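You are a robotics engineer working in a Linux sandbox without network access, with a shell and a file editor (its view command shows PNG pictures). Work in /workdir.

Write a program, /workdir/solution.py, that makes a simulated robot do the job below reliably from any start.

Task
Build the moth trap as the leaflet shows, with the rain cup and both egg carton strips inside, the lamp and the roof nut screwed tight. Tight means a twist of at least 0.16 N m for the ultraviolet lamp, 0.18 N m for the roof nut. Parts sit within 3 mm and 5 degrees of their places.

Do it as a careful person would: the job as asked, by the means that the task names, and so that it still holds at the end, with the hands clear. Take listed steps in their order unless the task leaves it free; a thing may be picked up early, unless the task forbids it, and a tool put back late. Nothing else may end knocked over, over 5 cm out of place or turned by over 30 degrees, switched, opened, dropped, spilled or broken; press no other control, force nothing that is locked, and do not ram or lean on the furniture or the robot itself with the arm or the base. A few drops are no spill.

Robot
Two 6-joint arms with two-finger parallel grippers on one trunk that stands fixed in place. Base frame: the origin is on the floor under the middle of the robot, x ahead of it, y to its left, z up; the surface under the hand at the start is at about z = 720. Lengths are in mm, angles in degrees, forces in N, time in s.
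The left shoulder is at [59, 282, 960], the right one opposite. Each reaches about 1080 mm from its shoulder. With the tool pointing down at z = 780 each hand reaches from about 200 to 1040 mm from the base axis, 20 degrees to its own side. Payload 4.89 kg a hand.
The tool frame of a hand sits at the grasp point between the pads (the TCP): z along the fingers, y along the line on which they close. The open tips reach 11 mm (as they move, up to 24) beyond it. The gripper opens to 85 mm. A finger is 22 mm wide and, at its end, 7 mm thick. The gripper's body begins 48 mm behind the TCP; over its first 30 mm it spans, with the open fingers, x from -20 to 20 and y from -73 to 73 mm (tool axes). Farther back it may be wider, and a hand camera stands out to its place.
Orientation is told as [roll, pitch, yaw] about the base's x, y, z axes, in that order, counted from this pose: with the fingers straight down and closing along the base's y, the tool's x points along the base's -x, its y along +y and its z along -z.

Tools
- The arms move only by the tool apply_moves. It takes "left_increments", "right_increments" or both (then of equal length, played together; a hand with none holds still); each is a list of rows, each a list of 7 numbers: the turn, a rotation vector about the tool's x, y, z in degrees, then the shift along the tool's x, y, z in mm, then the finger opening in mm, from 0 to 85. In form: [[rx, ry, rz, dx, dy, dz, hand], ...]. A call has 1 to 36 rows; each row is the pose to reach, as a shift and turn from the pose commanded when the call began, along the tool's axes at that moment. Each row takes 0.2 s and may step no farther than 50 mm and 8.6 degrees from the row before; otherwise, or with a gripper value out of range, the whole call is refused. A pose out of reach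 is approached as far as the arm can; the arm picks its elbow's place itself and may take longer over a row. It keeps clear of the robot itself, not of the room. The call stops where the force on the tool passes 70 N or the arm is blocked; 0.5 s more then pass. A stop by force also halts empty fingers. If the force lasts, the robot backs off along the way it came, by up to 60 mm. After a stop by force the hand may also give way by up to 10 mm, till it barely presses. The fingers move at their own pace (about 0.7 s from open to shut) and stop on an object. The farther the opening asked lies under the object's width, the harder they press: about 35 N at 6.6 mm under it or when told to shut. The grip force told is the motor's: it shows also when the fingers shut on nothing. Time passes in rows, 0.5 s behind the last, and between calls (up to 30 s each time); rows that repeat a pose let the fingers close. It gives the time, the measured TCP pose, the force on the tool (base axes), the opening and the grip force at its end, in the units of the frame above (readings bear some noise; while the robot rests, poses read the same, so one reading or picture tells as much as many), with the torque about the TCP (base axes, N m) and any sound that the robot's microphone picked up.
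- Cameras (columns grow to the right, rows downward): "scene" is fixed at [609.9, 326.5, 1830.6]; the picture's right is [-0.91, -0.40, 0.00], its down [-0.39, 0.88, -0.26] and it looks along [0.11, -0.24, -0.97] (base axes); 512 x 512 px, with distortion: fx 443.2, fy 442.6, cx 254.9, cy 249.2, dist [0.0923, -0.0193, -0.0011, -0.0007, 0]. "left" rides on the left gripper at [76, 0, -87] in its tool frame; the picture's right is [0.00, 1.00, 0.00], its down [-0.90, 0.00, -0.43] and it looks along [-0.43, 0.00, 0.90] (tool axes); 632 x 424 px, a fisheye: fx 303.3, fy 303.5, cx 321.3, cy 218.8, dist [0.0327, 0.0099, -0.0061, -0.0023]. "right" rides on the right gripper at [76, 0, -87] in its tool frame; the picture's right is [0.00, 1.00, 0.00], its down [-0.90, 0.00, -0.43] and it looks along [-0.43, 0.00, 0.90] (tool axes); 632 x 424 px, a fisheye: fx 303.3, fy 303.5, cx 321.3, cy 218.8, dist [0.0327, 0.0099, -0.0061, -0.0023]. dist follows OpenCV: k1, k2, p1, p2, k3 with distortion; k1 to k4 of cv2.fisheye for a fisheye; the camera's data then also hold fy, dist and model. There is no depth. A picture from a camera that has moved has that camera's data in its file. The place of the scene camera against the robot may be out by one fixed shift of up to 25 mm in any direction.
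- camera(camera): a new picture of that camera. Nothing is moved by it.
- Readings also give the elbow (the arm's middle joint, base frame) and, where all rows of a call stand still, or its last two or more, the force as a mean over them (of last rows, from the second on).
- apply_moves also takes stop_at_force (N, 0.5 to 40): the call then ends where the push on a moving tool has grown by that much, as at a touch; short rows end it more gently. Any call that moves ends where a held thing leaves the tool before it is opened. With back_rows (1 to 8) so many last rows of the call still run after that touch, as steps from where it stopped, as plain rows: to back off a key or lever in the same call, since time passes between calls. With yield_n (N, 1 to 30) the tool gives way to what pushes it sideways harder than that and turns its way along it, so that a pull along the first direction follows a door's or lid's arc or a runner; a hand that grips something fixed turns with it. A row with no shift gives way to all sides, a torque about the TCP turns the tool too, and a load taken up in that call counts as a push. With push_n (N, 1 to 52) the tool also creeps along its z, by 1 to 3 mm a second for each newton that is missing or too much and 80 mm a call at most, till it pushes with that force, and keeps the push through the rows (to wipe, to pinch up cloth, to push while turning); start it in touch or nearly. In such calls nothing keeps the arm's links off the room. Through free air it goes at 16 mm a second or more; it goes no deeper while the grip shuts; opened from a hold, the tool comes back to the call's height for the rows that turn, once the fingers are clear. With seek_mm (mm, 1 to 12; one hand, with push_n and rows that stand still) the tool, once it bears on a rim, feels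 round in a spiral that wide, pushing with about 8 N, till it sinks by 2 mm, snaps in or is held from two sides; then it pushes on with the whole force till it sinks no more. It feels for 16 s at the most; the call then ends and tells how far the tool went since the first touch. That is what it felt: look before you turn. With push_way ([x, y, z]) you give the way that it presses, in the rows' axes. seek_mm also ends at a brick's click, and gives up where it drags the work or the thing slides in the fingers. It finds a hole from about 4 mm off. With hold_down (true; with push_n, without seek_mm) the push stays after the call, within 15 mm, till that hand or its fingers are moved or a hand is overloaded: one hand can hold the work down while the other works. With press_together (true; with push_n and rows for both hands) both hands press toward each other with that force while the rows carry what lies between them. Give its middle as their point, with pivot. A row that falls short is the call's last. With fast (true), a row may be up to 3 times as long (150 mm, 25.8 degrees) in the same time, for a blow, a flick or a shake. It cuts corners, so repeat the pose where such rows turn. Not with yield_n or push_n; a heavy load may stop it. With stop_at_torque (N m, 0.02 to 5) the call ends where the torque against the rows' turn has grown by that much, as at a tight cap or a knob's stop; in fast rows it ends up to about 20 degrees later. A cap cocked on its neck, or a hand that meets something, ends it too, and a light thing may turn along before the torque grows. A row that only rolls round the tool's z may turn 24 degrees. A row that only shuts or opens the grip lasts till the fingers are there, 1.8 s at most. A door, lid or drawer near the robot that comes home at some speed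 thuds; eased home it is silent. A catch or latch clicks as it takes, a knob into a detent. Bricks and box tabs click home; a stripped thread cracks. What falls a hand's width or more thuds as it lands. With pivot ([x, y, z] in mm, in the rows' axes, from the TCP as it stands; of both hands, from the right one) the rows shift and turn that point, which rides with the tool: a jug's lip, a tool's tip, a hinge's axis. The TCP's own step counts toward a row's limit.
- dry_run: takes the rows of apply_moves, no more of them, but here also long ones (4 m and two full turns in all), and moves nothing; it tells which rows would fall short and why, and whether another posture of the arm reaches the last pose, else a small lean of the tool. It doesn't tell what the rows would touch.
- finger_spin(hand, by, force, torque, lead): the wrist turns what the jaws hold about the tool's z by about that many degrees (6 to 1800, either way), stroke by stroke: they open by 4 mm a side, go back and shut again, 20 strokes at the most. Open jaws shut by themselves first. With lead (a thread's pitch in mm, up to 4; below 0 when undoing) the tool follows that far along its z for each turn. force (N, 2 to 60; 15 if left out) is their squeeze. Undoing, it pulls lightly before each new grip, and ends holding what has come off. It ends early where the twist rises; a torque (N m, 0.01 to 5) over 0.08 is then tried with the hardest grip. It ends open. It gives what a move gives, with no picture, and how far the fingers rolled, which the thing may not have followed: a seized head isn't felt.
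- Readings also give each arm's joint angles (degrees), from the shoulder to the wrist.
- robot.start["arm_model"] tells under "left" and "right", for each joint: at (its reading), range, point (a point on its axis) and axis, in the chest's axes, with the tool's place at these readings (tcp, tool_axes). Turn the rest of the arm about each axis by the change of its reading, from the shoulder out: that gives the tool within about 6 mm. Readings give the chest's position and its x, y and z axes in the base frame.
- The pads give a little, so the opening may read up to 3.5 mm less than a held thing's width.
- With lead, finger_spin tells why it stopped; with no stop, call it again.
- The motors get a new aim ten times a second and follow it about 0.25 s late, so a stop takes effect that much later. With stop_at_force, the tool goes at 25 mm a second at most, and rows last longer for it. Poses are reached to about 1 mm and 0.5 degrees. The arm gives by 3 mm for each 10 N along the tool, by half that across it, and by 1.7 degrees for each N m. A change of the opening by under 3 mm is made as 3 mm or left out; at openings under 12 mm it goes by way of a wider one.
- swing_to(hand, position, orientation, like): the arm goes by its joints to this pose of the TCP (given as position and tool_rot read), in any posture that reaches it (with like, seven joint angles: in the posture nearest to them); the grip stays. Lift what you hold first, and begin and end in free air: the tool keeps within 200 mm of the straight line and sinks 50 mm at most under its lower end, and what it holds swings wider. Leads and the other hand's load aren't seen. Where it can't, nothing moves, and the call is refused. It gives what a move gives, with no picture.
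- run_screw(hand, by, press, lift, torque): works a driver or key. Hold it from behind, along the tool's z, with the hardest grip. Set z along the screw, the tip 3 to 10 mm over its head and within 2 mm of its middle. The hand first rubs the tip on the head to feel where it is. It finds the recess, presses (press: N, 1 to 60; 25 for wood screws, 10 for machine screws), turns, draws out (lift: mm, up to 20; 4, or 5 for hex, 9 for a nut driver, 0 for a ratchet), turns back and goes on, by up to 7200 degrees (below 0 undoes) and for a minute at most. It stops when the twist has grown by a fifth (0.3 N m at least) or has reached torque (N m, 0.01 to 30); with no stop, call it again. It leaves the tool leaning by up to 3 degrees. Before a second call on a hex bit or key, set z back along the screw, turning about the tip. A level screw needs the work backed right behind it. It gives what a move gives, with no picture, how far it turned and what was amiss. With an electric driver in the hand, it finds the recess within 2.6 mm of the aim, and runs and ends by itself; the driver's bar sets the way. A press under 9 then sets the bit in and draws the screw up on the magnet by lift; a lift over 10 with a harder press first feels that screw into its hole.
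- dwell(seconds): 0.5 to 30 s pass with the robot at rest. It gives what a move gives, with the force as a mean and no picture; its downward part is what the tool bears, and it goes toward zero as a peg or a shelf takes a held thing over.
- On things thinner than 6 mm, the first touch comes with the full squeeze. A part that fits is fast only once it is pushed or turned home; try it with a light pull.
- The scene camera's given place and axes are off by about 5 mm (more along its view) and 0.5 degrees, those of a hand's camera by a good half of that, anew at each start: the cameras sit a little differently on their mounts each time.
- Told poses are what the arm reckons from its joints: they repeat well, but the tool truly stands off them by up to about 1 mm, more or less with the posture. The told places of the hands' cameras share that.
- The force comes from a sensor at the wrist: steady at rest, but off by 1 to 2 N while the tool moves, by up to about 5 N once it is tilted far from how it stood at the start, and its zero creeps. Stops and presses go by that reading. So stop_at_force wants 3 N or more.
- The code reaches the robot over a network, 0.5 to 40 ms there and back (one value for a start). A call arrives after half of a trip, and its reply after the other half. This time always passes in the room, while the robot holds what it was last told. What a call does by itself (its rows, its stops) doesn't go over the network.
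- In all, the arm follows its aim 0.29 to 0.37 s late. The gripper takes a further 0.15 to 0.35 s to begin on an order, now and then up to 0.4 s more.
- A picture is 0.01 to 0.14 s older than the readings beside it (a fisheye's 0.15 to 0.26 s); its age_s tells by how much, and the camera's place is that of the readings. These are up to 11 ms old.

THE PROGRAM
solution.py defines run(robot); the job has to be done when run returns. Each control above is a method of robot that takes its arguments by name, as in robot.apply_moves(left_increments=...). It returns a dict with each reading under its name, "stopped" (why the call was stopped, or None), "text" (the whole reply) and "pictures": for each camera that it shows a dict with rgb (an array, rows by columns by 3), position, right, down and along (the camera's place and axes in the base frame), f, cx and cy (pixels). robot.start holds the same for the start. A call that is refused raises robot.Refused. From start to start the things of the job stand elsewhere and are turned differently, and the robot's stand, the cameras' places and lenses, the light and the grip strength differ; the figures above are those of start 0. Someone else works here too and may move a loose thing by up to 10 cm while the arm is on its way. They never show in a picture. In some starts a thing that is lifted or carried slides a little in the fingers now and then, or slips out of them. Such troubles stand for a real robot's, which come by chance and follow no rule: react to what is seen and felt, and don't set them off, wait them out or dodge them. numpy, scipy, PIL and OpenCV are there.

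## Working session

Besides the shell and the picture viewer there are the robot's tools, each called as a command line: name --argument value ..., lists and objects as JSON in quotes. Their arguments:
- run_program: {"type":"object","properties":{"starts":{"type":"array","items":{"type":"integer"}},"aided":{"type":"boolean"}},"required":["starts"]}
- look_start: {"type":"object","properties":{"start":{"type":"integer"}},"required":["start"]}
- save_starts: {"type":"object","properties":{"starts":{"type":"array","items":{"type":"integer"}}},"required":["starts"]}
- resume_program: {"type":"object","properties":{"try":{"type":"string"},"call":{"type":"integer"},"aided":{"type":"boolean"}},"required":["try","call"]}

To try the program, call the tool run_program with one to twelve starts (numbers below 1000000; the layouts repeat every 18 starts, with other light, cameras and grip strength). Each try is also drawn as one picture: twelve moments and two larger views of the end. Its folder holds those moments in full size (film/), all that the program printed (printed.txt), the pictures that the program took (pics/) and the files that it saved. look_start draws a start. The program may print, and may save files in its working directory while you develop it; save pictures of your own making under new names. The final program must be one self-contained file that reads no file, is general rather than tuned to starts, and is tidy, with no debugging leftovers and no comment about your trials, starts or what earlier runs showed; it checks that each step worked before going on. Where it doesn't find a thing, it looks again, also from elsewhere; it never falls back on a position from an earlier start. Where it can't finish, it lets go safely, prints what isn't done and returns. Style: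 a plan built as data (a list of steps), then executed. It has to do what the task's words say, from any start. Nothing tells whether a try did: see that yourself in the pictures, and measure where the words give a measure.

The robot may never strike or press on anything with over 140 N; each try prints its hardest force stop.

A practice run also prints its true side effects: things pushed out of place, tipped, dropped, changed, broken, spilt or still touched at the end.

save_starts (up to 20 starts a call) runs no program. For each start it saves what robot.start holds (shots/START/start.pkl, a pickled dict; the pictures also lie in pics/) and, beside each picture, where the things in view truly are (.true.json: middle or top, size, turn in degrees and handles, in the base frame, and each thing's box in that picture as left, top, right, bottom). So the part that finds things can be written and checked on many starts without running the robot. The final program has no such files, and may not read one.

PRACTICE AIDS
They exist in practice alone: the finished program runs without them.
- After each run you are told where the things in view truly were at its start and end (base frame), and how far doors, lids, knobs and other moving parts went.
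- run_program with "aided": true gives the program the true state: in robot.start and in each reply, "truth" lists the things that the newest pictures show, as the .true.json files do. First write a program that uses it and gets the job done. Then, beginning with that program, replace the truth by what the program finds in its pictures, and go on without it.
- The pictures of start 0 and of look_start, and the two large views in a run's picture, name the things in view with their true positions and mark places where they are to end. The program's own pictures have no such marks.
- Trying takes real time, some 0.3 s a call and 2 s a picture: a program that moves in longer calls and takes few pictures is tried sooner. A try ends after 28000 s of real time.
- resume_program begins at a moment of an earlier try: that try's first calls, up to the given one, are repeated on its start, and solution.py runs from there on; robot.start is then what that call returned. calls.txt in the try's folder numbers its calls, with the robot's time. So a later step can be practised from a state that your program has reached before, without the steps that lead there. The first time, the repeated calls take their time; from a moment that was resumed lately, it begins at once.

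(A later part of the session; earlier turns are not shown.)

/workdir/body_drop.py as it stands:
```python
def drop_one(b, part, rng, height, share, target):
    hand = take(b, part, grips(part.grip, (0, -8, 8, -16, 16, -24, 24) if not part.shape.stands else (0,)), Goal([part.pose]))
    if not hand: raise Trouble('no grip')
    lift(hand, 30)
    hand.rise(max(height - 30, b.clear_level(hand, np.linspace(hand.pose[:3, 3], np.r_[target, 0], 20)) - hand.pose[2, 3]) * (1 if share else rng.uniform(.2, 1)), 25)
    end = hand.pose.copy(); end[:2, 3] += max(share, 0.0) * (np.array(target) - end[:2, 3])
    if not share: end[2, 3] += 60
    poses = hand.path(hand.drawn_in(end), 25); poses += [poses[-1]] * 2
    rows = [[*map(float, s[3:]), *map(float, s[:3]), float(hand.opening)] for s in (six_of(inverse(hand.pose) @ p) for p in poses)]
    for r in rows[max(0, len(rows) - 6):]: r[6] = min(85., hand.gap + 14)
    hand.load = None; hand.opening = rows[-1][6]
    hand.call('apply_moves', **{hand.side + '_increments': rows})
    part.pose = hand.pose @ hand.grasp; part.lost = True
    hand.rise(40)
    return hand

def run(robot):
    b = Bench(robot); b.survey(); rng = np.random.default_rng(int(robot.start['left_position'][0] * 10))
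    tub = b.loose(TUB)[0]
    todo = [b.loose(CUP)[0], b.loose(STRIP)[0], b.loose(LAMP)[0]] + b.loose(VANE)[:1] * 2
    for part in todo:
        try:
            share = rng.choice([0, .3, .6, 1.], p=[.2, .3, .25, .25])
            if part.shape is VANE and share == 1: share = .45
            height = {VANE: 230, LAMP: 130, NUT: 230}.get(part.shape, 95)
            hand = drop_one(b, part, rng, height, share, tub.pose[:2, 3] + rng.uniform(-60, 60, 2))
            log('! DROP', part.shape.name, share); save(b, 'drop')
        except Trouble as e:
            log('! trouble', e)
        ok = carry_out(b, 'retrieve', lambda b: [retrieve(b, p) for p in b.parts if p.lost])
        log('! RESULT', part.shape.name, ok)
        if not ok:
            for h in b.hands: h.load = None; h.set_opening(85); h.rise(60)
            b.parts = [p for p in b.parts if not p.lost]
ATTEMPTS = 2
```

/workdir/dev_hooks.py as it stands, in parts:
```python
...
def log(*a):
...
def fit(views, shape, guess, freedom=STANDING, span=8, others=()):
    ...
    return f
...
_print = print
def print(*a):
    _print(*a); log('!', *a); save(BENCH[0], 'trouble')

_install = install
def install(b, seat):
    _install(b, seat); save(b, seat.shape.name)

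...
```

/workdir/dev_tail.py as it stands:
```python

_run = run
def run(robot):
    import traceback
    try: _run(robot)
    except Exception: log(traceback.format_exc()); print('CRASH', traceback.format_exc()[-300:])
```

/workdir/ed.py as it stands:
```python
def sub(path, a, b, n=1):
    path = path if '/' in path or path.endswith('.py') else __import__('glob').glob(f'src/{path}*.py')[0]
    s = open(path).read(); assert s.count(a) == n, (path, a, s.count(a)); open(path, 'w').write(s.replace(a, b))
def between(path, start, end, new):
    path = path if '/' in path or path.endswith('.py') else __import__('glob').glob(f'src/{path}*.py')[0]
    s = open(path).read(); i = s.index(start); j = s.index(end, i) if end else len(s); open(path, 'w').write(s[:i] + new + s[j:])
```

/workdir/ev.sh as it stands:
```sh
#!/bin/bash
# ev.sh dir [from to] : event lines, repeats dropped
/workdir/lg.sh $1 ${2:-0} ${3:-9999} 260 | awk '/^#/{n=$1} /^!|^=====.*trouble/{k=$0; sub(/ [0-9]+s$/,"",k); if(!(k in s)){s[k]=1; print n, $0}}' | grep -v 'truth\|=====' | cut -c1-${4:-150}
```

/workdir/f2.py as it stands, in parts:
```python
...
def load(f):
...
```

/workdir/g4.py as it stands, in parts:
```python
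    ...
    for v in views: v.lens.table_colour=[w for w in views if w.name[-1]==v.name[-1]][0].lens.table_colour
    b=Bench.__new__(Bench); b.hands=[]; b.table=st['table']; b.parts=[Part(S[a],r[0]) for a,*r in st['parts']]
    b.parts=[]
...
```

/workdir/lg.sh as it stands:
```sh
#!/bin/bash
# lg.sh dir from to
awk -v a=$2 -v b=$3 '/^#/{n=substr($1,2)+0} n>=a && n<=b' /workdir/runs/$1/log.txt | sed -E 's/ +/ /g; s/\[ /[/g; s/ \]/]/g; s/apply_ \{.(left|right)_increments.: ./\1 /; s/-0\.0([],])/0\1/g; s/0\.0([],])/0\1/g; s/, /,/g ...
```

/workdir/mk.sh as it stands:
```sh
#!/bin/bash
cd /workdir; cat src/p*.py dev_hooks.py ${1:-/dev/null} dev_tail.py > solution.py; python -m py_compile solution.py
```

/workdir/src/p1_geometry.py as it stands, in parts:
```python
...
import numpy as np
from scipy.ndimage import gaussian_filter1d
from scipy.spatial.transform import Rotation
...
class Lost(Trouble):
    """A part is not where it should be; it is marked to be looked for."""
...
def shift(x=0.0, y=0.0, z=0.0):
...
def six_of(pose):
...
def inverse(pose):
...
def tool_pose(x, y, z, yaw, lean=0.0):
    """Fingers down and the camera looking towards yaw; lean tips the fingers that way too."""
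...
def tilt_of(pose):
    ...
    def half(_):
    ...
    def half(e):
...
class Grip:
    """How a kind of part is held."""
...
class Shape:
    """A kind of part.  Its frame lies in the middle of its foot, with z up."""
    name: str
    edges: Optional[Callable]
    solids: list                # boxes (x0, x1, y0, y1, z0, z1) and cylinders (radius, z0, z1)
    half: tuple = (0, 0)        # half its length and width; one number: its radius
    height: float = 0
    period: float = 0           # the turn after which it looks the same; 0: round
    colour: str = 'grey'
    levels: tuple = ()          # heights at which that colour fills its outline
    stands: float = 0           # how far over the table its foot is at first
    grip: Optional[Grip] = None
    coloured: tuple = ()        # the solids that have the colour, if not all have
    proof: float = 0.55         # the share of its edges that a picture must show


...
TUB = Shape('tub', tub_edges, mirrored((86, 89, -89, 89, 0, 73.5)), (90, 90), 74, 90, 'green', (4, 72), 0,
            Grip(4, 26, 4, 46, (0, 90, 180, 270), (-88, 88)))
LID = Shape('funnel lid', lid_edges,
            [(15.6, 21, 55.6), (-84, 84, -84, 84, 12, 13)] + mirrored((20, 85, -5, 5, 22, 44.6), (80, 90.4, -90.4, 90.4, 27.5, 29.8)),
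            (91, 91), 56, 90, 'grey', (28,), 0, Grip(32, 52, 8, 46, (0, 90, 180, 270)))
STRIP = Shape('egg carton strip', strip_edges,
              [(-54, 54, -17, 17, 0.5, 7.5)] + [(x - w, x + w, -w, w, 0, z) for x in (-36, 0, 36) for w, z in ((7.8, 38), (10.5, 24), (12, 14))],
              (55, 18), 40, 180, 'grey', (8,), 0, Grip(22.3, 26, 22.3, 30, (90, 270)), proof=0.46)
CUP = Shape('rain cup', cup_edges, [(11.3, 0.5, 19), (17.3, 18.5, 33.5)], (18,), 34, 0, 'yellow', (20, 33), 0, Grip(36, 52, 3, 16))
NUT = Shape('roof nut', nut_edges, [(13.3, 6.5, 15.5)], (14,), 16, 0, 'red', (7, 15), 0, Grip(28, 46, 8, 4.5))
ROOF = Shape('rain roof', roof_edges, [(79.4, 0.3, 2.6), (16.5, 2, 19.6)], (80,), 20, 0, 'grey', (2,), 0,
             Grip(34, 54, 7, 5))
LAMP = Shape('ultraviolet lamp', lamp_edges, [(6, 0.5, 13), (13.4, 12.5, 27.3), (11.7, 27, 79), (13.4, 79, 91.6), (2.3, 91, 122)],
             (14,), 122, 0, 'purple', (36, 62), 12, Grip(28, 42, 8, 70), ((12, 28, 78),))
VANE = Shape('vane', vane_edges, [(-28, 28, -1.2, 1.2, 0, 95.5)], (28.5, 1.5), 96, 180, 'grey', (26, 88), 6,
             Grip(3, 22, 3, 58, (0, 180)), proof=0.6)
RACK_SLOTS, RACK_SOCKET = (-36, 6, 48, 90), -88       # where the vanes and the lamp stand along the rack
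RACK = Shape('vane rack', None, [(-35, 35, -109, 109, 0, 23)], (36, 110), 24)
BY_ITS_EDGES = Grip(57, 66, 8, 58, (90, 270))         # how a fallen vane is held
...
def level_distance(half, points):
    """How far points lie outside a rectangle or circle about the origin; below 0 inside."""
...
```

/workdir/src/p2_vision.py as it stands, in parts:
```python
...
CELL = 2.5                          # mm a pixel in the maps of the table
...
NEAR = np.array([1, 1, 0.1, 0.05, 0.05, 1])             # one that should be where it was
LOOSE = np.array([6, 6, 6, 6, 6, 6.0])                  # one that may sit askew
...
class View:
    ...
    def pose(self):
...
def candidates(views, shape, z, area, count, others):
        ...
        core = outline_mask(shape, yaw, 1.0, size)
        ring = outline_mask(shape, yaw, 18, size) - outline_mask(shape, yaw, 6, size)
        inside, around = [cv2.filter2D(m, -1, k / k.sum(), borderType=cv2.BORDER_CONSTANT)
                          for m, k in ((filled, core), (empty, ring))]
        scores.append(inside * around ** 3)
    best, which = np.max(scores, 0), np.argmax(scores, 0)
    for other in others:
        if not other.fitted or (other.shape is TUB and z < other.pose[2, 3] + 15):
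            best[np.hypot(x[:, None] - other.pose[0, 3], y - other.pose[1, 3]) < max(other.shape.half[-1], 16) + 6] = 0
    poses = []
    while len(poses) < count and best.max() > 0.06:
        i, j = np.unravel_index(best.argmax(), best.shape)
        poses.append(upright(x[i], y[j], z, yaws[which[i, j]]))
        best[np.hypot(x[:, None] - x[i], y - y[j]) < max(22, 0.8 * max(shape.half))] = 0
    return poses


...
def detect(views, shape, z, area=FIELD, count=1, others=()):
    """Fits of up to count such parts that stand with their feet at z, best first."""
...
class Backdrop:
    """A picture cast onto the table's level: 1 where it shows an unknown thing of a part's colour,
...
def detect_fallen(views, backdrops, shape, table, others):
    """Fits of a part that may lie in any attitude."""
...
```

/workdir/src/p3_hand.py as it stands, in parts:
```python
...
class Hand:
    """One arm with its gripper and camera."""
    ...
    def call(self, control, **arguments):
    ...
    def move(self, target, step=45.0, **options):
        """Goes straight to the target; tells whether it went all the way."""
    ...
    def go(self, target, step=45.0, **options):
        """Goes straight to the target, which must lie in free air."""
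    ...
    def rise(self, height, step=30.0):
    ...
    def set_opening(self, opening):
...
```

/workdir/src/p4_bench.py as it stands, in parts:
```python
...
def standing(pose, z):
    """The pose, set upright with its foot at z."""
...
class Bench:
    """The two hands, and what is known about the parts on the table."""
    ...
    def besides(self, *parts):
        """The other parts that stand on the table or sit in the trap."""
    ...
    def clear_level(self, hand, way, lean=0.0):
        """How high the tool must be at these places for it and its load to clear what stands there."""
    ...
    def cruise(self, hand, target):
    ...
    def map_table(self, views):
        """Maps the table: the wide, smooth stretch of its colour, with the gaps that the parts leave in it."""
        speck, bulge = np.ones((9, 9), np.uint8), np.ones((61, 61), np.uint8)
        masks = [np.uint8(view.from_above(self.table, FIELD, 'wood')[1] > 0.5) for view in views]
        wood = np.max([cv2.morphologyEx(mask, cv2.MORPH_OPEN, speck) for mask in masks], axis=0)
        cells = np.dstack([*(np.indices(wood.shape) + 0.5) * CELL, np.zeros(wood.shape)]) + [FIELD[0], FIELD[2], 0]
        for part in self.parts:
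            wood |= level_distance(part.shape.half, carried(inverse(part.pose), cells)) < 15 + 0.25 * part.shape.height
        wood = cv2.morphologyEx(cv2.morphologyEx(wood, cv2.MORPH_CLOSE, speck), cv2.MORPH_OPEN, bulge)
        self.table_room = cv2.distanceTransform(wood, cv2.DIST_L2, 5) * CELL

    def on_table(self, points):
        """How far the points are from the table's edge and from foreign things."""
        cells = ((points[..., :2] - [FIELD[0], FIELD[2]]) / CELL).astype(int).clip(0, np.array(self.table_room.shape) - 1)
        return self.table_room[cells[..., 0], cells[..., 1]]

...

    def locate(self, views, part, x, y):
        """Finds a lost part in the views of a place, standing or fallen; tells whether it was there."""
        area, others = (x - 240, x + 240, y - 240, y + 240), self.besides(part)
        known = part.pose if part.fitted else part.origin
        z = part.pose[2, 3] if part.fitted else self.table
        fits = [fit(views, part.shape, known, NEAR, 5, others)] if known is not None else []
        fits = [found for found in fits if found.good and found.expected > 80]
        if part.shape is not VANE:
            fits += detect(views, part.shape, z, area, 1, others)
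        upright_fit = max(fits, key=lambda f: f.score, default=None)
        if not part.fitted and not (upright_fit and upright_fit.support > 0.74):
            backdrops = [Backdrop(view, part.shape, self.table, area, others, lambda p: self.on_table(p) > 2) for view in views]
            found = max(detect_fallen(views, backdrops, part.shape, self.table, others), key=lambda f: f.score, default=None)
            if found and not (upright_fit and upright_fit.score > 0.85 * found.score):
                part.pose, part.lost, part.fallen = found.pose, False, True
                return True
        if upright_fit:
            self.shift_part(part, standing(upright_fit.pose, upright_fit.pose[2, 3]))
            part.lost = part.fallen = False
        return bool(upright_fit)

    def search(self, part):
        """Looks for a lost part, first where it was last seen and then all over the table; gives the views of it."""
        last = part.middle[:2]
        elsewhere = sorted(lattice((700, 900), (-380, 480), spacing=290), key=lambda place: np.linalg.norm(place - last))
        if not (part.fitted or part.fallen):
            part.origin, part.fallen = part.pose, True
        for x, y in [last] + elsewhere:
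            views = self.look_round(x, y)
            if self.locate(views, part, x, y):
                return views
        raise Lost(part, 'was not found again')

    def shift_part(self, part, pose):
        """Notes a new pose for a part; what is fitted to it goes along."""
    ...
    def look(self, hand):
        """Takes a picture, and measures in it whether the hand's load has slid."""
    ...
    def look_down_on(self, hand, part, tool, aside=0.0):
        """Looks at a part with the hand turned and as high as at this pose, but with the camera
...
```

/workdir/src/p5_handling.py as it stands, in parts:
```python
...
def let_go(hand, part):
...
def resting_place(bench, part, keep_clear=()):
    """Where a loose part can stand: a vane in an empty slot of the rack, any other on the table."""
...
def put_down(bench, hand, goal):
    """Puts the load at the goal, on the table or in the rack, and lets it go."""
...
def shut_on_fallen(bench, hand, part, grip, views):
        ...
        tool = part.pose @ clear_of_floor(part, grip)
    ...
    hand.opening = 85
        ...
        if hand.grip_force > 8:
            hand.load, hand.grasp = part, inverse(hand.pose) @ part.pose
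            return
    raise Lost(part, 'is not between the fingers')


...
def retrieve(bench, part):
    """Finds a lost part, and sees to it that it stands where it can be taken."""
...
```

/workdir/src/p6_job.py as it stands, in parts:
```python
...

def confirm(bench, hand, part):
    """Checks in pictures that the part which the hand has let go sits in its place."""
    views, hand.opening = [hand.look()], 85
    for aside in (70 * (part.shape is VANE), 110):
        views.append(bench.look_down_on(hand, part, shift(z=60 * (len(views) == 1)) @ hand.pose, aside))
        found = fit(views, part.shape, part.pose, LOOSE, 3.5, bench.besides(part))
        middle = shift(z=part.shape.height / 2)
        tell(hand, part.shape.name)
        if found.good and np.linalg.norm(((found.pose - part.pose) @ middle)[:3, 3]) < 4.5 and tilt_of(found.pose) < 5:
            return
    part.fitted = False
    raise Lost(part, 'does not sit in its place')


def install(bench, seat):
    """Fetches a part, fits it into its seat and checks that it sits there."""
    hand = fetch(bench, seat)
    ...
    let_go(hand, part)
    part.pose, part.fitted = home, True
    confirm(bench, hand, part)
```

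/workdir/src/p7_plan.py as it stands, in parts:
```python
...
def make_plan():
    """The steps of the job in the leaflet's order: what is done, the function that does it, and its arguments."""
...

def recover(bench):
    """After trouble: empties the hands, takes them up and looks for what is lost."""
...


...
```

View /workdir/v/m.png

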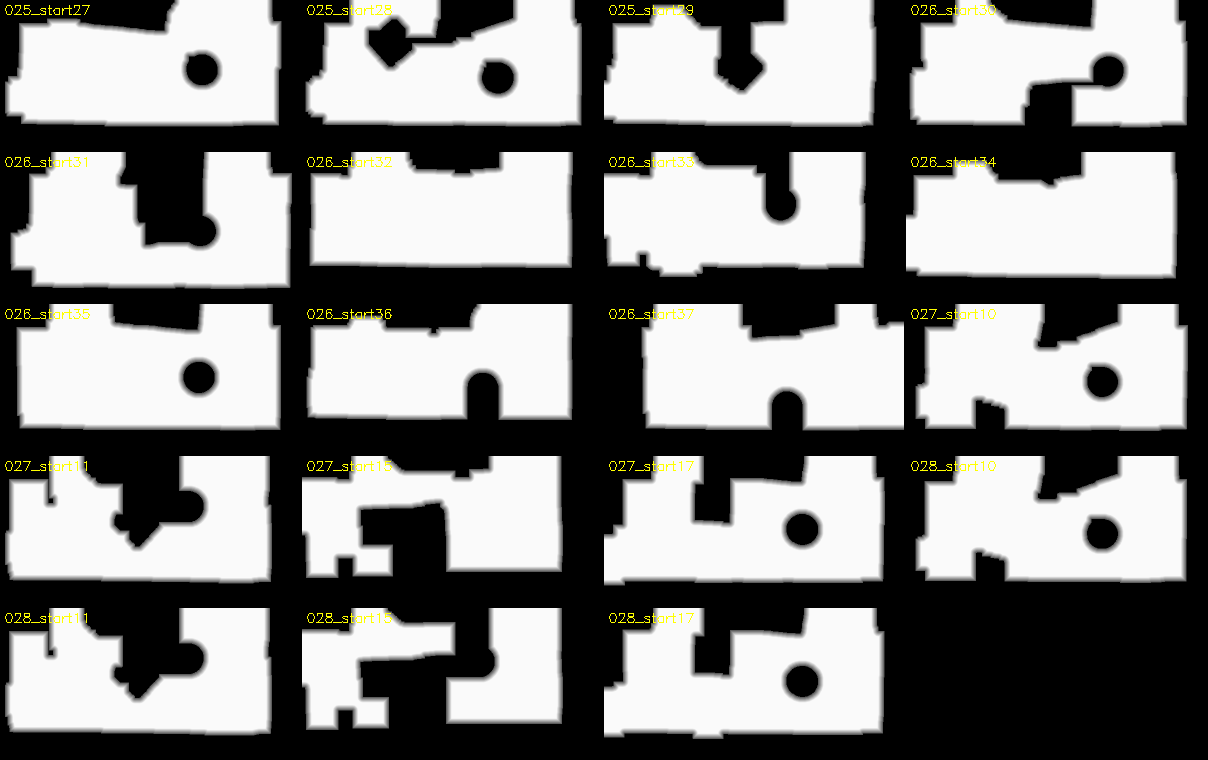

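```bash
cd /workdir && cat > e2.py <<'E'
from ed import *
between('p4', "        wood = cv2.morphologyEx(cv2.morphologyEx(wood, cv2.MORPH_CLOSE, speck)", "    def on_table", '''        wood = cv2.morphologyEx(wood, cv2.MORPH_CLOSE, speck)
        self.table_room = cv2.distanceTransform(wood & cv2.morphologyEx(np.uint8(binary_fill_holes(wood)), cv2.MORPH_OPEN, bulge),
                                                cv2.DIST_L2, 5) * CELL

''')
sub('p4', """        wood = cv2.morphologyEx(wood, cv2.MORPH_CLOSE, speck)
        self.table_room = cv2.distanceTransform(wood & cv2.morphologyEx(np.uint8(binary_fill_holes(wood)), cv2.MORPH_OPEN, bulge),
                                                cv2.DIST_L2, 5) * CELL
""", """        wood = cv2.morphologyEx(wood, cv2.MORPH_CLOSE, speck)
        wood &= cv2.morphologyEx(np.uint8(binary_fill_holes(wood)), cv2.MORPH_OPEN, bulge)
        self.table_room = cv2.distanceTransform(wood, cv2.DIST_L2, 5) * CELL
""")
sub('p4', "np.ones((61, 61), np.uint8)", "np.ones((21, 121), np.uint8)")
sub('p1', "from scipy.ndimage import gaussian_filter1d", "from scipy.ndimage import binary_fill_holes, gaussian_filter1d")
sub('g4.py', "    b=Bench.__new__", "    for v in views: v.lens.error=st['hands'][v.name[-1]=='r'][0]\n    b=Bench.__new__")
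E
python e2.py; python g4.py
```

```text
(no output)
```

View /workdir/v/m.png

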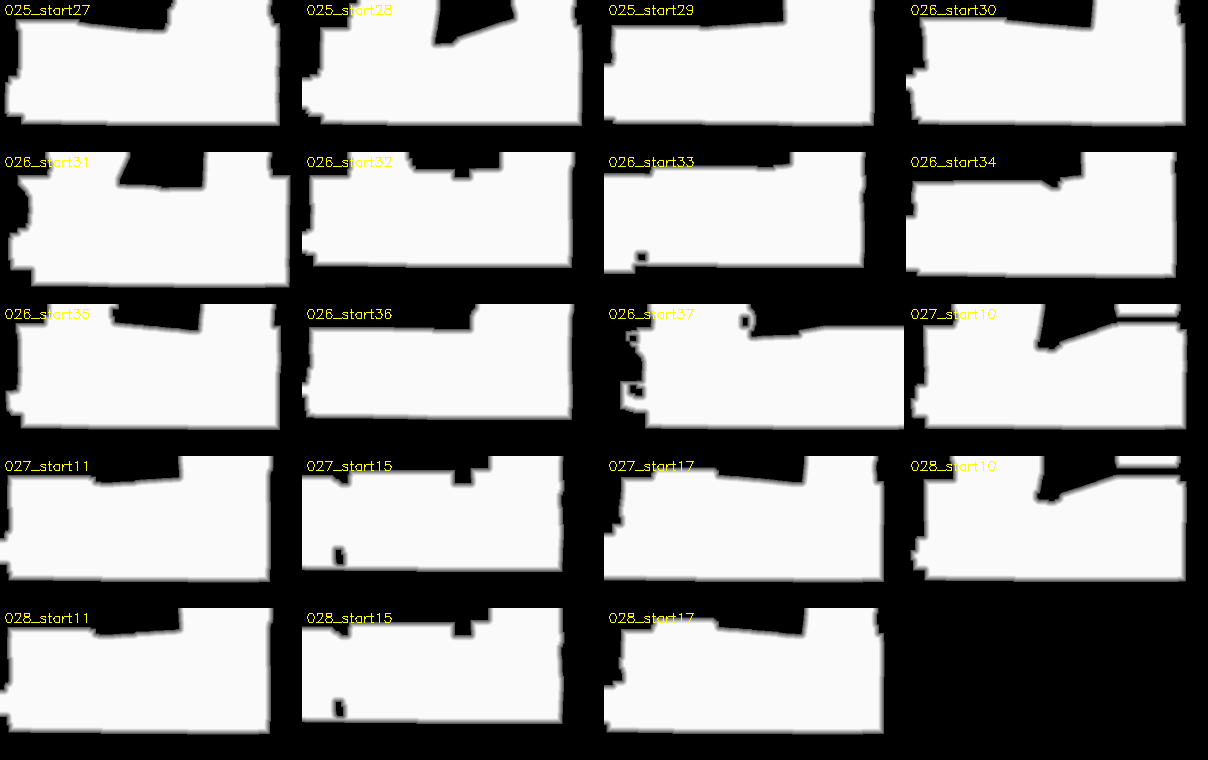

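```bash
cd /workdir && cat > e3.py <<'E'
from ed import *
sub('p2', "< max(other.shape.half[-1], 16) + 6] = 0", "< max(min(other.shape.half), 16) + 6] = 0")
sub('p1', """    proof: float = 0.55 """, """    deck: float = 0             # the height of a flat top that other parts can stand on
    proof: float = 0.55 """)
sub('p1', "Grip(34, 54, 7, 5))", "Grip(34, 54, 7, 5), deck=3)")
sub('p1', "(36, 110), 24)", "(36, 110), 24, deck=24)")
between('p4', "    def locate", "    def search", '''    def find_standing(self, views, part, area):
        """The best fit of a lost part that stands upright: where it was before, on the table or on another part."""
        others = self.besides(part)
        before = fit(views, part.shape, part.pose if part.fitted else part.origin, NEAR, 5, others)
        fits = [before] if before.good and before.expected > 80 else []
        if part.shape is not VANE:
            fits += detect(views, part.shape, part.pose[2, 3] if part.fitted else self.table, area, 1, others)
            for under in [other for other in others if other.shape.deck and not part.fitted]:
                on_top = detect(views, part.shape, under.pose[2, 3] + under.shape.deck, area, 1, self.besides(part, under))
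                fits += [f for f in on_top if level_distance(under.shape.half, (inverse(under.pose) @ f.pose)[:3, 3]) < 0]
        return max(fits, key=lambda f: f.score, default=None)

    def locate(self, views, part, x, y):
        """Finds a lost part in the views of a place, standing or fallen; tells whether it was there."""
        area, others = (x - 240, x + 240, y - 240, y + 240), self.besides(part)
        stands = self.find_standing(views, part, area)
        if not part.fitted and not (stands and stands.support > part.shape.proof + 0.2):
            backdrops = [Backdrop(view, part.shape, self.table, area, others, lambda p: self.on_table(p) > 2) for view in views]
            lies = max(detect_fallen(views, backdrops, part.shape, self.table, others), key=lambda f: f.score, default=None)
            if lies and not (stands and stands.score > 0.85 * lies.score):
                part.pose, part.lost, part.fallen = lies.pose, False, True
                return True
        if stands:
            self.shift_part(part, standing(stands.pose, stands.pose[2, 3]))
            part.lost = part.fallen = False
        return bool(stands)

''')
sub('p5', """            hand.load, hand.grasp = part, inverse(hand.pose) @ part.pose
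""", """            hand.load, hand.grasp, hand.grasp_seen = part, inverse(hand.pose) @ part.pose, inverse(hand.pose) @ part.pose
""")
between('p6', "def confirm", "def install", '''def confirm(bench, hand, part):
    """Checks in pictures that the part, which was felt to go home, sits there now that the hand has let go."""
    views, hand.opening = [hand.look()], 85
    middle = shift(z=part.shape.height / 2)
    for height, aside in ((60, 70 * (part.shape is VANE)), (0, 110)):
        views.append(bench.look_down_on(hand, part, shift(z=height) @ hand.pose, aside))
        found = fit(views, part.shape, part.pose, LOOSE, 3.5, bench.besides(part))
        in_place = np.linalg.norm(((found.pose - part.pose) @ middle)[:3, 3]) < 4.5 and tilt_of(found.pose) < 5
        if in_place and found.good:
            return
    if not in_place or found.support < part.shape.proof - 0.15:
        part.fitted, part.fallen = False, True
        raise Lost(part, 'does not sit in its place')


''')
sub('p6', """    part.pose, part.fitted = home, True
    confirm(bench, hand, part)
""", """    part.pose, part.fitted = home, True
    if not seat.pitch:
        confirm(bench, hand, part)
""")
between('p7', "def recover", None, '''def empty_hand(bench, hand):
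    """Takes the hand up from wherever it was stopped, and puts down what it holds."""
    if hand.grip_force > 4 and (not hand.load or hand.load.shape is TUB):
        hand.load = None
        hand.set_opening(min(85, hand.gap + 10))
    height = bench.clear_level(hand, hand.pose[None, :3, 3]) - hand.pose[2, 3]
    if height > 0:
        hand.rise(height, 10)
    if hand.load:
        put_down(bench, hand, resting_place(bench, hand.load))


def recover(bench):
    """After trouble: empties the hands and looks for what is lost."""
    for hand in bench.hands:
        empty_hand(bench, hand)
    for part in [part for part in bench.parts if part.lost]:
        retrieve(bench, part)


def withdraw(bench):
    """Takes both hands, empty, clear of the work."""
    for hand in bench.hands:
        empty_hand(bench, hand)
        hand.opening = 85
        bench.cruise(hand, tool_pose(480, 500 * hand.sign, 1050, 0))


def unload(bench):
    """Lowers what a hand holds onto whatever is under it, and lets it go."""
    for hand in [hand for hand in bench.hands if hand.load]:
        part = hand.load
        hand.move(shift(z=bench.table - part.bottom) @ hand.pose, 5, stop_at_force=4)
        let_go(hand, part)


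def carry_out(bench, step, remedy):
    """Does one step, trying again after the remedy if there is trouble; tells whether it was done."""
    words, action, *arguments = step
    for attempt in range(ATTEMPTS):
        try:
            if attempt:
                remedy(bench)
            action(bench, *arguments)
            return True
        except (Trouble, ValueError, IndexError) as trouble:
            print(f'{words}: {trouble}')
    return False


def run(robot):
    bench, plan = Bench(robot), make_plan()
    while plan and carry_out(bench, plan[0], recover):
        plan.pop(0)
    last = ('take the hands clear', withdraw)
    if not carry_out(bench, last, unload):
        plan.append(last)
    print('Not done: ' + '; '.join(step[0] for step in plan) if plan else 'The moth trap is built.')
''')
sub('body_drop.py', "carry_out(b, 'retrieve', lambda b: [retrieve(b, p) for p in b.parts if p.lost])", "carry_out(b, ('retrieve', lambda b: [retrieve(b, p) for p in b.parts if p.lost]), recover)")
sub('body_drop.py', "part.lost = True\n", "part.lost = part.fallen = True\n")
sub('dev_hooks.py', "    _print(*a); log('!', *a);", "    import traceback\n    if sys.exc_info()[0] and not issubclass(sys.exc_info()[0], Trouble): log(traceback.format_exc())\n    _print(*a); log('!', *a);")
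E
python e3.py && ./mk.sh && python f2.py 028_start10:129 2>&1 | cut -c1-150 | tail -5
```

```text
028_start10:129
     fit find_s3 lamp s0.14/50 at [645.5 248.4 732.5] yaw 0.1 d[-0.1 -1.6  0.   0.   0.   0. ]
! locate ultraviolet lamp True  [655.3 235.1 804.9] tilt 0 4s
```

```bash
cd /workdir && cat > body_inject.py <<'E'

CHANCE = {CUP: .3, STRIP: .2, LID: .4, LAMP: .5, VANE: .25, ROOF: .4, NUT: .5}
RNG, DUE, DONE = [], [None], set()
_fetch = fetch
def fetch(b, seat):
    if not RNG: RNG.append(np.random.default_rng(int(abs(b.hands[0].lens.error).sum() * 1e5)))
    DUE[0] = None
    hand = _fetch(b, seat)
    if id(seat) not in DONE and RNG[0].random() < CHANCE[seat.shape]:
        DUE[0] = int(RNG[0].integers(0, 22))
    DONE.add(id(seat))
    return hand
_play = Hand.play
def play(self, poses, **options):
    if DUE[0] is None or not self.load or options: return _play(self, poses, **options)
    if DUE[0] >= len(poses):
        DUE[0] -= len(poses) + 2; DUE[0] = max(0, DUE[0]); return _play(self, poses)
    k, DUE[0] = DUE[0], None
    poses = (poses + [poses[-1]] * 4)[:min(36, k + 4)]
    rows = [[*map(float, s[3:]), *map(float, s[:3]), float(self.opening)] for s in (six_of(inverse(self.pose) @ p) for p in poses)]
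    for r in rows[k:]: r[6] = min(85., self.gap + 12)
    log('! DROP', self.load.shape.name, (poses[min(k + 2, len(poses) - 1)] @ self.grasp)[:3, 3].round())
    return self.call('apply_moves', **{self.side + '_increments': rows})
Hand.play = play
E
./mk.sh body_inject.py
```

```text
(no output)
```

run_program --starts '[38,39,40,41,42,43]' --aided true

```text
start 38: the program ran to its end; ended at 934 s after 407 calls; force stops 0; side effects: none; picture: runs/029_start38/film.png
truly, at the start (base frame, mm): moth trap tub middle [838.0, 19.0, 757.0], turned 126.0 degrees; egg carton strip middle [639.0, -27.0, 740.0], turned 11.0 degrees; egg carton strip middle [643.0, -172.0, 740.0], turned 168.0 degrees; rain cup middle [631.0, -354.0, 737.0], turned -146.0 degrees; funnel lid middle [863.0, 323.0, 748.0], turned 31.0 degrees; vane middle [654.0, 368.0, 774.0], turned -80.0 degrees; vane middle [661.0, 327.0, 774.0], turned -80.0 degrees; vane middle [668.0, 286.0, 774.0], turned -80.0 degrees; vane middle [675.0, 244.0, 774.0], turned -80.0 degrees; rain roof middle [816.0, -221.0, 730.0], turned 179.0 degrees; ultraviolet lamp middle [684.0, 193.0, 793.0], turned -80.0 degrees; roof nut middle [929.0, -291.0, 728.0], turned 171.0 degrees; vane rack middle [669.0, 280.0, 732.0], turned -80.0 degrees
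truly, at the end (base frame, mm): moth trap tub middle [730.0, 17.0, 757.0], turned 97.0 degrees; egg carton strip middle [779.0, 24.0, 744.0], turned -83.0 degrees; rain cup middle [730.0, 17.0, 741.0], turned -115.0 degrees; funnel lid middle [730.0, 17.0, 796.0], turned 7.0 degrees; vane middle [737.0, -34.0, 846.0], turned -173.0 degrees; vane middle [679.0, 11.0, 846.0], turned -83.0 degrees; vane middle [724.0, 68.0, 846.0], turned -173.0 degrees; vane middle [782.0, 23.0, 846.0], turned -83.0 degrees; rain roof middle [730.0, 16.0, 914.0], turned -179.0 degrees; ultraviolet lamp middle [730.0, 17.0, 873.0], turned -97.0 degrees; roof nut middle [730.0, 17.0, 932.0], turned -166.0 degrees; vane rack middle [669.0, 280.0, 732.0], turned -80.0 degrees
lay egg carton strip 1 in its fence: the egg carton strip slipped out of the fingers
The moth trap is built.

start 39: the program ran to its end; ended at 746 s after 364 calls; force stops 0; side effects: none; picture: runs/029_start39/film.png
truly, at the start (base frame, mm): moth trap tub middle [893.0, -29.0, 757.0], turned 21.0 degrees; egg carton strip middle [738.0, -120.0, 740.0], turned -85.0 degrees; egg carton strip middle [744.0, -420.0, 740.0], turned 132.0 degrees; rain cup middle [880.0, -449.0, 737.0], turned 152.0 degrees; funnel lid middle [896.0, 374.0, 748.0], turned -67.0 degrees; vane middle [694.0, 369.0, 774.0], turned -87.0 degrees; vane middle [696.0, 327.0, 774.0], turned -87.0 degrees; vane middle [698.0, 285.0, 774.0], turned -87.0 degrees; vane middle [701.0, 243.0, 774.0], turned -87.0 degrees; rain roof middle [925.0, -283.0, 730.0], turned -179.0 degrees; ultraviolet lamp middle [704.0, 191.0, 793.0], turned -87.0 degrees; roof nut middle [804.0, -219.0, 728.0], turned -125.0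 degrees; vane rack middle [699.0, 279.0, 732.0], turned -87.0 degrees
truly, at the end (base frame, mm): moth trap tub middle [745.0, 52.0, 757.0], turned -8.0 degrees; egg carton strip middle [751.0, 103.0, 744.0], turned 172.0 degrees; egg carton strip middle [736.0, 3.0, 744.0], turned -8.0 degrees; rain cup middle [744.0, 52.0, 741.0], turned 135.0 degrees; funnel lid middle [745.0, 52.0, 796.0], turned -98.0 degrees; vane middle [691.0, 369.0, 774.0], turned -86.0 degrees; vane middle [694.0, 327.0, 774.0], turned -87.0 degrees; vane middle [697.0, 285.0, 774.0], turned -86.0 degrees; vane middle [784.0, 27.0, 810.0], turned 82.0 degrees; rain roof middle [925.0, -283.0, 730.0], turned -179.0 degrees; ultraviolet lamp middle [745.0, 52.0, 873.0], turned -118.0 degrees; roof nut middle [804.0, -219.0, 728.0], turned -125.0 degrees; vane rack middle [697.0, 279.0, 732.0], turned -86.0 degrees
set the rain cup on its peg: the rain cup slipped out of the fingers
press the funnel lid on: the funnel lid slipped out of the fingers
stand vane 1 in its slot: the vane slipped out of the fingers
stand vane 1 in its slot: the vane cannot be gripped where it lies
stand vane 1 in its slot: the vane cannot be gripped where it lies
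stand vane 1 in its slot: the vane cannot be gripped where it lies
stand vane 1 in its slot: the vane cannot be gripped where it lies
Not done: stand vane 1 in its slot; stand vane 2 in its slot; stand vane 3 in its slot; stand vane 4 in its slot; put the roof on; screw the roof nut on tight

start 40: the program ran to its end; ended at 845 s after 397 calls; force stops 0; side effects: none; picture: runs/029_start40/film.png
truly, at the start (base frame, mm): moth trap tub middle [858.0, 44.0, 757.0], turned -76.0 degrees; egg carton strip middle [638.0, 21.0, 740.0], turned 120.0 degrees; egg carton strip middle [655.0, -315.0, 740.0], turned -177.0 degrees; rain cup middle [571.0, -429.0, 737.0], turned 153.0 degrees; funnel lid middle [888.0, 371.0, 748.0], turned 85.0 degrees; vane middle [669.0, 321.0, 774.0], turned -111.0 degrees; vane middle [654.0, 281.0, 774.0], turned -111.0 degrees; vane middle [639.0, 242.0, 774.0], turned -111.0 degrees; vane middle [624.0, 203.0, 774.0], turned -111.0 degrees; rain roof middle [832.0, -194.0, 730.0], turned 160.0 degrees; ultraviolet lamp middle [606.0, 154.0, 793.0], turned -111.0 degrees; roof nut middle [651.0, -250.0, 728.0], turned 139.0 degrees; vane rack middle [637.0, 236.0, 732.0], turned -111.0 degrees
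truly, at the end (base frame, mm): moth trap tub middle [718.0, 7.0, 757.0], turned -76.0 degrees; egg carton strip middle [767.0, 20.0, 744.0], turned 103.0 degrees; rain cup middle [718.0, 8.0, 741.0], turned 29.0 degrees; funnel lid middle [718.0, 7.0, 796.0], turned 104.0 degrees; vane middle [669.0, 322.0, 774.0], turned -111.0 degrees; vane middle [653.0, 280.0, 774.0], turned -111.0 degrees; vane middle [638.0, 241.0, 774.0], turned -111.0 degrees; vane middle [632.0, 200.0, 782.0], turned -111.0 degrees; rain roof middle [832.0, -194.0, 730.0], turned 160.0 degrees; ultraviolet lamp middle [718.0, 7.0, 873.0], turned -123.0 degrees; roof nut middle [651.0, -250.0, 728.0], turned 139.0 degrees; vane rack middle [637.0, 236.0, 732.0], turned -111.0 degrees
set the rain cup on its peg: the rain cup slipped out of the fingers
press the funnel lid on: the funnel lid slipped out of the fingers
screw the lamp in tight: the ultraviolet lamp slipped out of the fingers
stand vane 1 in its slot: the vane slipped out of the fingers
stand vane 1 in its slot: the vane cannot be reached
stand vane 1 in its slot: the vane cannot be reached
stand vane 1 in its slot: the vane cannot be reached
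stand vane 1 in its slot: the vane cannot be reached
Not done: stand vane 1 in its slot; stand vane 2 in its slot; stand vane 3 in its slot; stand vane 4 in its slot; put the roof on; screw the roof nut on tight

start 41: the program ran to its end; ended at 1420 s after 683 calls; force stops 0; side effects: none; picture: runs/029_start41/film.png
truly, at the start (base frame, mm): moth trap tub middle [876.0, 148.0, 757.0], turned -127.0 degrees; egg carton strip middle [972.0, -155.0, 740.0], turned 49.0 degrees; egg carton strip middle [711.0, -335.0, 740.0], turned 51.0 degrees; rain cup middle [614.0, -25.0, 737.0], turned 68.0 degrees; funnel lid middle [851.0, 514.0, 748.0], turned -56.0 degrees; vane middle [650.0, 558.0, 774.0], turned -94.0 degrees; vane middle [647.0, 516.0, 774.0], turned -94.0 degrees; vane middle [643.0, 475.0, 774.0], turned -94.0 degrees; vane middle [640.0, 433.0, 774.0], turned -94.0 degrees; rain roof middle [810.0, -80.0, 730.0], turned -90.0 degrees; ultraviolet lamp middle [636.0, 381.0, 793.0], turned -94.0 degrees; roof nut middle [946.0, -58.0, 728.0], turned 112.0 degrees; vane rack middle [643.0, 469.0, 732.0], turned -94.0 degrees
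truly, at the end (base frame, mm): moth trap tub middle [717.0, 109.0, 757.0], turned -158.0 degrees; egg carton strip middle [736.0, 62.0, 744.0], turned -159.0 degrees; egg carton strip middle [698.0, 154.0, 744.0], turned -158.0 degrees; rain cup middle [717.0, 109.0, 741.0], turned 65.0 degrees; funnel lid middle [717.0, 108.0, 796.0], turned -68.0 degrees; vane middle [650.0, 558.0, 774.0], turned -94.0 degrees; vane middle [647.0, 516.0, 774.0], turned -94.0 degrees; vane middle [643.0, 475.0, 774.0], turned -94.0 degrees; vane middle [734.0, 228.0, 765.0], turned -68.0 degrees; rain roof middle [810.0, -80.0, 730.0], turned -90.0 degrees; ultraviolet lamp middle [717.0, 108.0, 873.0], turned -156.0 degrees; roof nut middle [946.0, -58.0, 728.0], turned 112.0 degrees; vane rack middle [643.0, 469.0, 732.0], turned -94.0 degrees
set the rain cup on its peg: the rain cup slipped out of the fingers
set the rain cup on its peg: the rain cup slipped out of the fingers
set the rain cup on its peg: the rain cup is not where it was
set the rain cup on its peg: the rain cup is not where it was
press the funnel lid on: the funnel lid is not where it was
screw the lamp in tight: the ultraviolet lamp slipped out of the fingers
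stand vane 1 in its slot: the vane slipped out of the fingers
stand vane 1 in its slot: the vane was not found again
stand vane 1 in its slot: the vane was not found again
stand vane 1 in its slot: the vane was not found again
stand vane 1 in its slot: the vane was not found again
Not done: stand vane 1 in its slot; stand vane 2 in its slot; stand vane 3 in its slot; stand vane 4 in its slot; put the roof on; screw the roof nut on tight

start 42: the program ran to its end; ended at 945 s after 406 calls; force stops 0; side effects: none; picture: runs/029_start42/film.png
truly, at the start (base frame, mm): moth trap tub middle [941.0, 82.0, 757.0], turned 169.0 degrees; egg carton strip middle [659.0, 3.0, 740.0], turned 142.0 degrees; egg carton strip middle [838.0, -313.0, 740.0], turned -154.0 degrees; rain cup middle [632.0, -314.0, 737.0], turned -72.0 degrees; funnel lid middle [904.0, 360.0, 748.0], turned -76.0 degrees; vane middle [681.0, 355.0, 774.0], turned -104.0 degrees; vane middle [671.0, 314.0, 774.0], turned -104.0 degrees; vane middle [660.0, 273.0, 774.0], turned -104.0 degrees; vane middle [650.0, 232.0, 774.0], turned -104.0 degrees; rain roof middle [916.0, -164.0, 730.0], turned -11.0 degrees; ultraviolet lamp middle [637.0, 182.0, 793.0], turned -104.0 degrees; roof nut middle [697.0, -433.0, 728.0], turned 18.0 degrees; vane rack middle [659.0, 267.0, 732.0], turned -104.0 degrees
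truly, at the end (base frame, mm): moth trap tub middle [729.0, 19.0, 757.0], turned 139.0 degrees; egg carton strip middle [763.0, 58.0, 744.0], turned 139.0 degrees; rain cup middle [729.0, 19.0, 741.0], turned -55.0 degrees; funnel lid middle [730.0, 19.0, 796.0], turned -132.0 degrees; vane middle [695.0, -20.0, 846.0], turned -42.0 degrees; vane middle [691.0, 54.0, 846.0], turned -132.0 degrees; vane middle [765.0, 58.0, 846.0], turned -42.0 degrees; vane middle [769.0, -15.0, 846.0], turned -132.0 degrees; rain roof middle [729.0, 19.0, 914.0], turned 5.0 degrees; ultraviolet lamp middle [730.0, 19.0, 873.0], turned -109.0 degrees; roof nut middle [730.0, 19.0, 932.0], turned 47.0 degrees; vane rack middle [659.0, 267.0, 732.0], turned -104.0 degrees
lay egg carton strip 2 in its fence: the egg carton strip slipped out of the fingers
The moth trap is built.

start 43: the program ran to its end; ended at 582 s after 266 calls; force stops 0; side effects: none; picture: runs/029_start43/film.png
truly, at the start (base frame, mm): moth trap tub middle [901.0, 98.0, 757.0], turned -151.0 degrees; egg carton strip middle [935.0, -345.0, 740.0], turned -88.0 degrees; egg carton strip middle [696.0, -82.0, 740.0], turned 109.0 degrees; rain cup middle [732.0, -357.0, 737.0], turned 0.0 degrees; funnel lid middle [944.0, 412.0, 748.0], turned 73.0 degrees; vane middle [726.0, 455.0, 774.0], turned -84.0 degrees; vane middle [730.0, 413.0, 774.0], turned -84.0 degrees; vane middle [735.0, 371.0, 774.0], turned -84.0 degrees; vane middle [740.0, 330.0, 774.0], turned -84.0 degrees; rain roof middle [845.0, -129.0, 730.0], turned -89.0 degrees; ultraviolet lamp middle [746.0, 278.0, 793.0], turned -84.0 degrees; roof nut middle [837.0, -263.0, 728.0], turned 13.0 degrees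; vane rack middle [736.0, 365.0, 732.0], turned -84.0 degrees
truly, at the end (base frame, mm): moth trap tub middle [735.0, 82.0, 757.0], turned 179.0 degrees; egg carton strip middle [734.0, 32.0, 744.0], turned -1.0 degrees; egg carton strip middle [736.0, 131.0, 744.0], turned 179.0 degrees; rain cup middle [735.0, 82.0, 741.0], turned -1.0 degrees; funnel lid middle [835.0, 238.0, 799.0], turned 119.0 degrees; vane middle [726.0, 455.0, 774.0], turned -84.0 degrees; vane middle [730.0, 413.0, 774.0], turned -84.0 degrees; vane middle [735.0, 371.0, 774.0], turned -84.0 degrees; vane middle [740.0, 330.0, 774.0], turned -83.0 degrees; rain roof middle [845.0, -129.0, 730.0], turned -89.0 degrees; ultraviolet lamp middle [749.0, 272.0, 794.0], turned -85.0 degrees; roof nut middle [837.0, -263.0, 728.0], turned 13.0 degrees; vane rack middle [736.0, 365.0, 732.0], turned -84.0 degrees
lay egg carton strip 1 in its fence: the egg carton strip is not where it was
lay egg carton strip 1 in its fence: the egg carton strip slipped out of the fingers
lay egg carton strip 2 in its fence: the egg carton strip is not where it was
press the funnel lid on: the funnel lid slipped out of the fingers
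press the funnel lid on: the funnel lid cannot be gripped where it lies
press the funnel lid on: the funnel lid cannot be gripped where it lies
press the funnel lid on: the funnel lid cannot be gripped where it lies
press the funnel lid on: the funnel lid cannot be gripped where it lies
Not done: press the funnel lid on; screw the lamp in tight; stand vane 1 in its slot; stand vane 2 in its slot; stand vane 3 in its slot; stand vane 4 in its slot; put the roof on; screw the roof nut on tight
```

```bash
cd /workdir && for s in 38 39 40 41 42 43; do echo "== $s"; ./ev.sh 029_start$s | grep -v "None\|slid" | cut -c1-120 | head -22; done
```

```text
== 38
#77 ! DROP egg carton strip [829. -48. 814.]
#78 ! lay egg carton strip 1 in its fence: the egg carton strip slipped out of the fingers
#85 ! locate egg carton strip True fallen [788.5 -54.2 752.1] tilt 8 14s
#85 ! choose 56 120 1s ('right','lean',6,8,'to',array([655.,-276.,720.]),0)
#107 ! locate egg carton strip True [655.6 -277.6 740.1] tilt 0 7s
#407 ! The moth trap is built.
== 39
#73 ! DROP rain cup [882. -378. 814.]
#74 ! set the rain cup on its peg: the rain cup slipped out of the fingers
#81 ! locate rain cup True [880. -438.5 737.5] tilt 0 5s
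#193 ! DROP funnel lid [799. 248. 861.]
#194 ! press the funnel lid on: the funnel lid slipped out of the fingers
#201 ! locate funnel lid True [839.2 279.9 748.8] tilt 0 11s
#274 ! DROP vane [822. 60. 959.]
#275 ! stand vane 1 in its slot: the vane slipped out of the fingers
#283 ! locate vane False fallen [821.1 59.4 1007.5] tilt 0 2s
#324 ! locate vane True fallen [722.9 664.6 744.3] tilt 93 2s
#324 ! stand vane 1 in its slot: the vane cannot be gripped where it lies
#330 ! locate vane False fallen [722.9 664.6 747.1] tilt 93 3s
#336 ! locate vane True fallen [720.9 667.7 741.8] tilt 90 3s
#342 ! locate vane False fallen [720.9 667.7 743.6] tilt 90 3s
#348 ! locate vane True fallen [713.2 670. 739.6] tilt 91 3s
#354 ! locate vane False fallen [713.2 670. 741.5] tilt 91 3s
#360 ! locate vane True fallen [718.3 666.6 742.9] tilt 91 3s
#364 ! Not done: stand vane 1 in its slot; stand vane 2 in its slot; stand vane 3 in its slot; stand vane 4 in its slot;
== 40
#56 ! DROP rain cup [720. -175. 814.]
#57 ! set the rain cup on its peg: the rain cup slipped out of the fingers
#64 ! locate rain cup True fallen [804. -378.3 732.9] tilt 79 7s
#64 ! choose 136 120 6s ('right','lean',43,36,'to',array([880.,-381.,720.]),0)
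#86 ! locate rain cup True [884.2 -380.5 736.7] tilt 0 5s
#193 ! DROP funnel lid [745. 209. 860.]
#194 ! press the funnel lid on: the funnel lid slipped out of the fingers
#201 ! locate funnel lid True fallen [745.1 228. 793.9] tilt 38 16s
#201 ! choose 18 120 1s ('left','lean',22,16,'to',array([865.,276.,720.]),0)
#223 ! locate funnel lid True [866.9 276.5 748.] tilt 0 12s
#266 ! DROP ultraviolet lamp [606. 153. 833.]
#267 ! screw the lamp in tight: the ultraviolet lamp slipped out of the fingers
#274 ! locate ultraviolet lamp True [606. 153.7 792.9] tilt 0 2s
#314 ! DROP vane [625. 203. 958.]
#315 ! stand vane 1 in its slot: the vane slipped out of the fingers
#322 ! locate vane False fallen [624.8 202.5 1006.] tilt 0 3s
#334 ! locate vane True fallen [1026.5 202.4 765.1] tilt 25 3s
#334 ! choose 162 80 3s ('left','lean',31,34,'to',array([796.,288.,721.]),90)
#339 ! stand vane 1 in its slot: the vane cannot be reached
#346 ! locate vane False fallen [1027. 202.7 764.5] tilt 26 2s
#352 ! locate vane True fallen [1027.5 202.6 765.5] tilt 155 3s
#352 ! choose 162 80 3s ('left','lean',31,34,'to',array([844.,205.,721.]),90)
== 41
#57 ! set the rain cup on its peg: the rain cup slipped out of the fingers
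#65 ! locate rain cup True fallen [610.4 -13.6 736.4] tilt 75 9s
#65 ! choose 138 120 9s ('left','lean',39,36,'to',array([625.,-82.,719.]),0)
#91 ! locate rain cup True [623.7 -82.5 736.] tilt 0 5s
#105 ! DROP rain cup [791. 102. 813.]
#113 ! locate rain cup True fallen [778.6 100. 746.1] tilt 66 6s
#113 ! choose 480 36 2s ('right','lean',21,21,'to',array([646.,-184.,729.]),66)
#118 ! set the rain cup on its peg: the rain cup is not where it was
#127 ! locate rain cup True fallen [778.7 100.3 744.2] tilt 68 5s
#127 ! choose 480 36 2s ('right','lean',21,21,'to',array([646.,-185.,729.]),68)
#141 ! locate rain cup True fallen [778.6 100.1 745.5] tilt 67 6s
#141 ! choose 480 36 2s ('right','lean',21,21,'to',array([646.,-185.,729.]),67)
#165 ! locate rain cup True fallen [660.4 -174.6 736.1] tilt 74 9s
#165 ! choose 142 120 9s ('right','lean',38,36,'to',array([655.,-246.,719.]),0)
#187 ! locate rain cup True [654.1 -246.7 735.9] tilt 0 5s
#297 ! press the funnel lid on: the funnel lid is not where it was
#304 ! locate funnel lid True [813. 466.4 747.3] tilt 0 11s
#348 ! DROP ultraviolet lamp [786. 81. 857.]
#349 ! screw the lamp in tight: the ultraviolet lamp slipped out of the fingers
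#356 ! locate ultraviolet lamp False fallen [786.1 81.2 917.2] tilt 0 1s
#368 ! locate ultraviolet lamp True fallen [1056.5 304.9 732.3] tilt 90 7s
#368 ! choose 396 40 1s ('left','lean',23,23,'to',array([926.,509.,733.]),90)
== 42
#123 ! DROP egg carton strip [697. -37. 815.]
#124 ! lay egg carton strip 2 in its fence: the egg carton strip slipped out of the fingers
#131 ! locate egg carton strip True [664.6 -85.5 740.3] tilt 0 8s
#406 ! The moth trap is built.
== 43
#92 ! lay egg carton strip 1 in its fence: the egg carton strip is not where it was
#99 ! locate egg carton strip True [731.5 -233.3 739.6] tilt 0 8s
#115 ! lay egg carton strip 1 in its fence: the egg carton strip slipped out of the fingers
#126 ! locate egg carton strip True fallen [763.5 132.5 750.7] tilt 5 13s
#126 ! choose 58 84 0s ('left','lean',5,0,'to',array([685.,-97.,720.]),0)
#150 ! locate egg carton strip True [685.2 -97.2 739.8] tilt 0 8s
#182 ! lay egg carton strip 2 in its fence: the egg carton strip is not where it was
#189 ! locate egg carton strip True [936.6 -345. 739.7] tilt 0 8s
#236 ! DROP funnel lid [788. 209. 860.]
#237 ! press the funnel lid on: the funnel lid slipped out of the fingers
#244 ! locate funnel lid True fallen [835. 237.7 799.4] tilt 46 14s
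#244 ! press the funnel lid on: the funnel lid cannot be gripped where it lies
#250 ! locate funnel lid True fallen [834.4 237.8 799.6] tilt 46 16s
#256 ! locate funnel lid True fallen [834.4 237.8 799.4] tilt 46 16s
#262 ! locate funnel lid True fallen [834.5 237.8 799.7] tilt 46 15s
#266 ! Not done: press the funnel lid on; screw the lamp in tight; stand vane 1 in its slot; stand vane 2 in its slot; s
```

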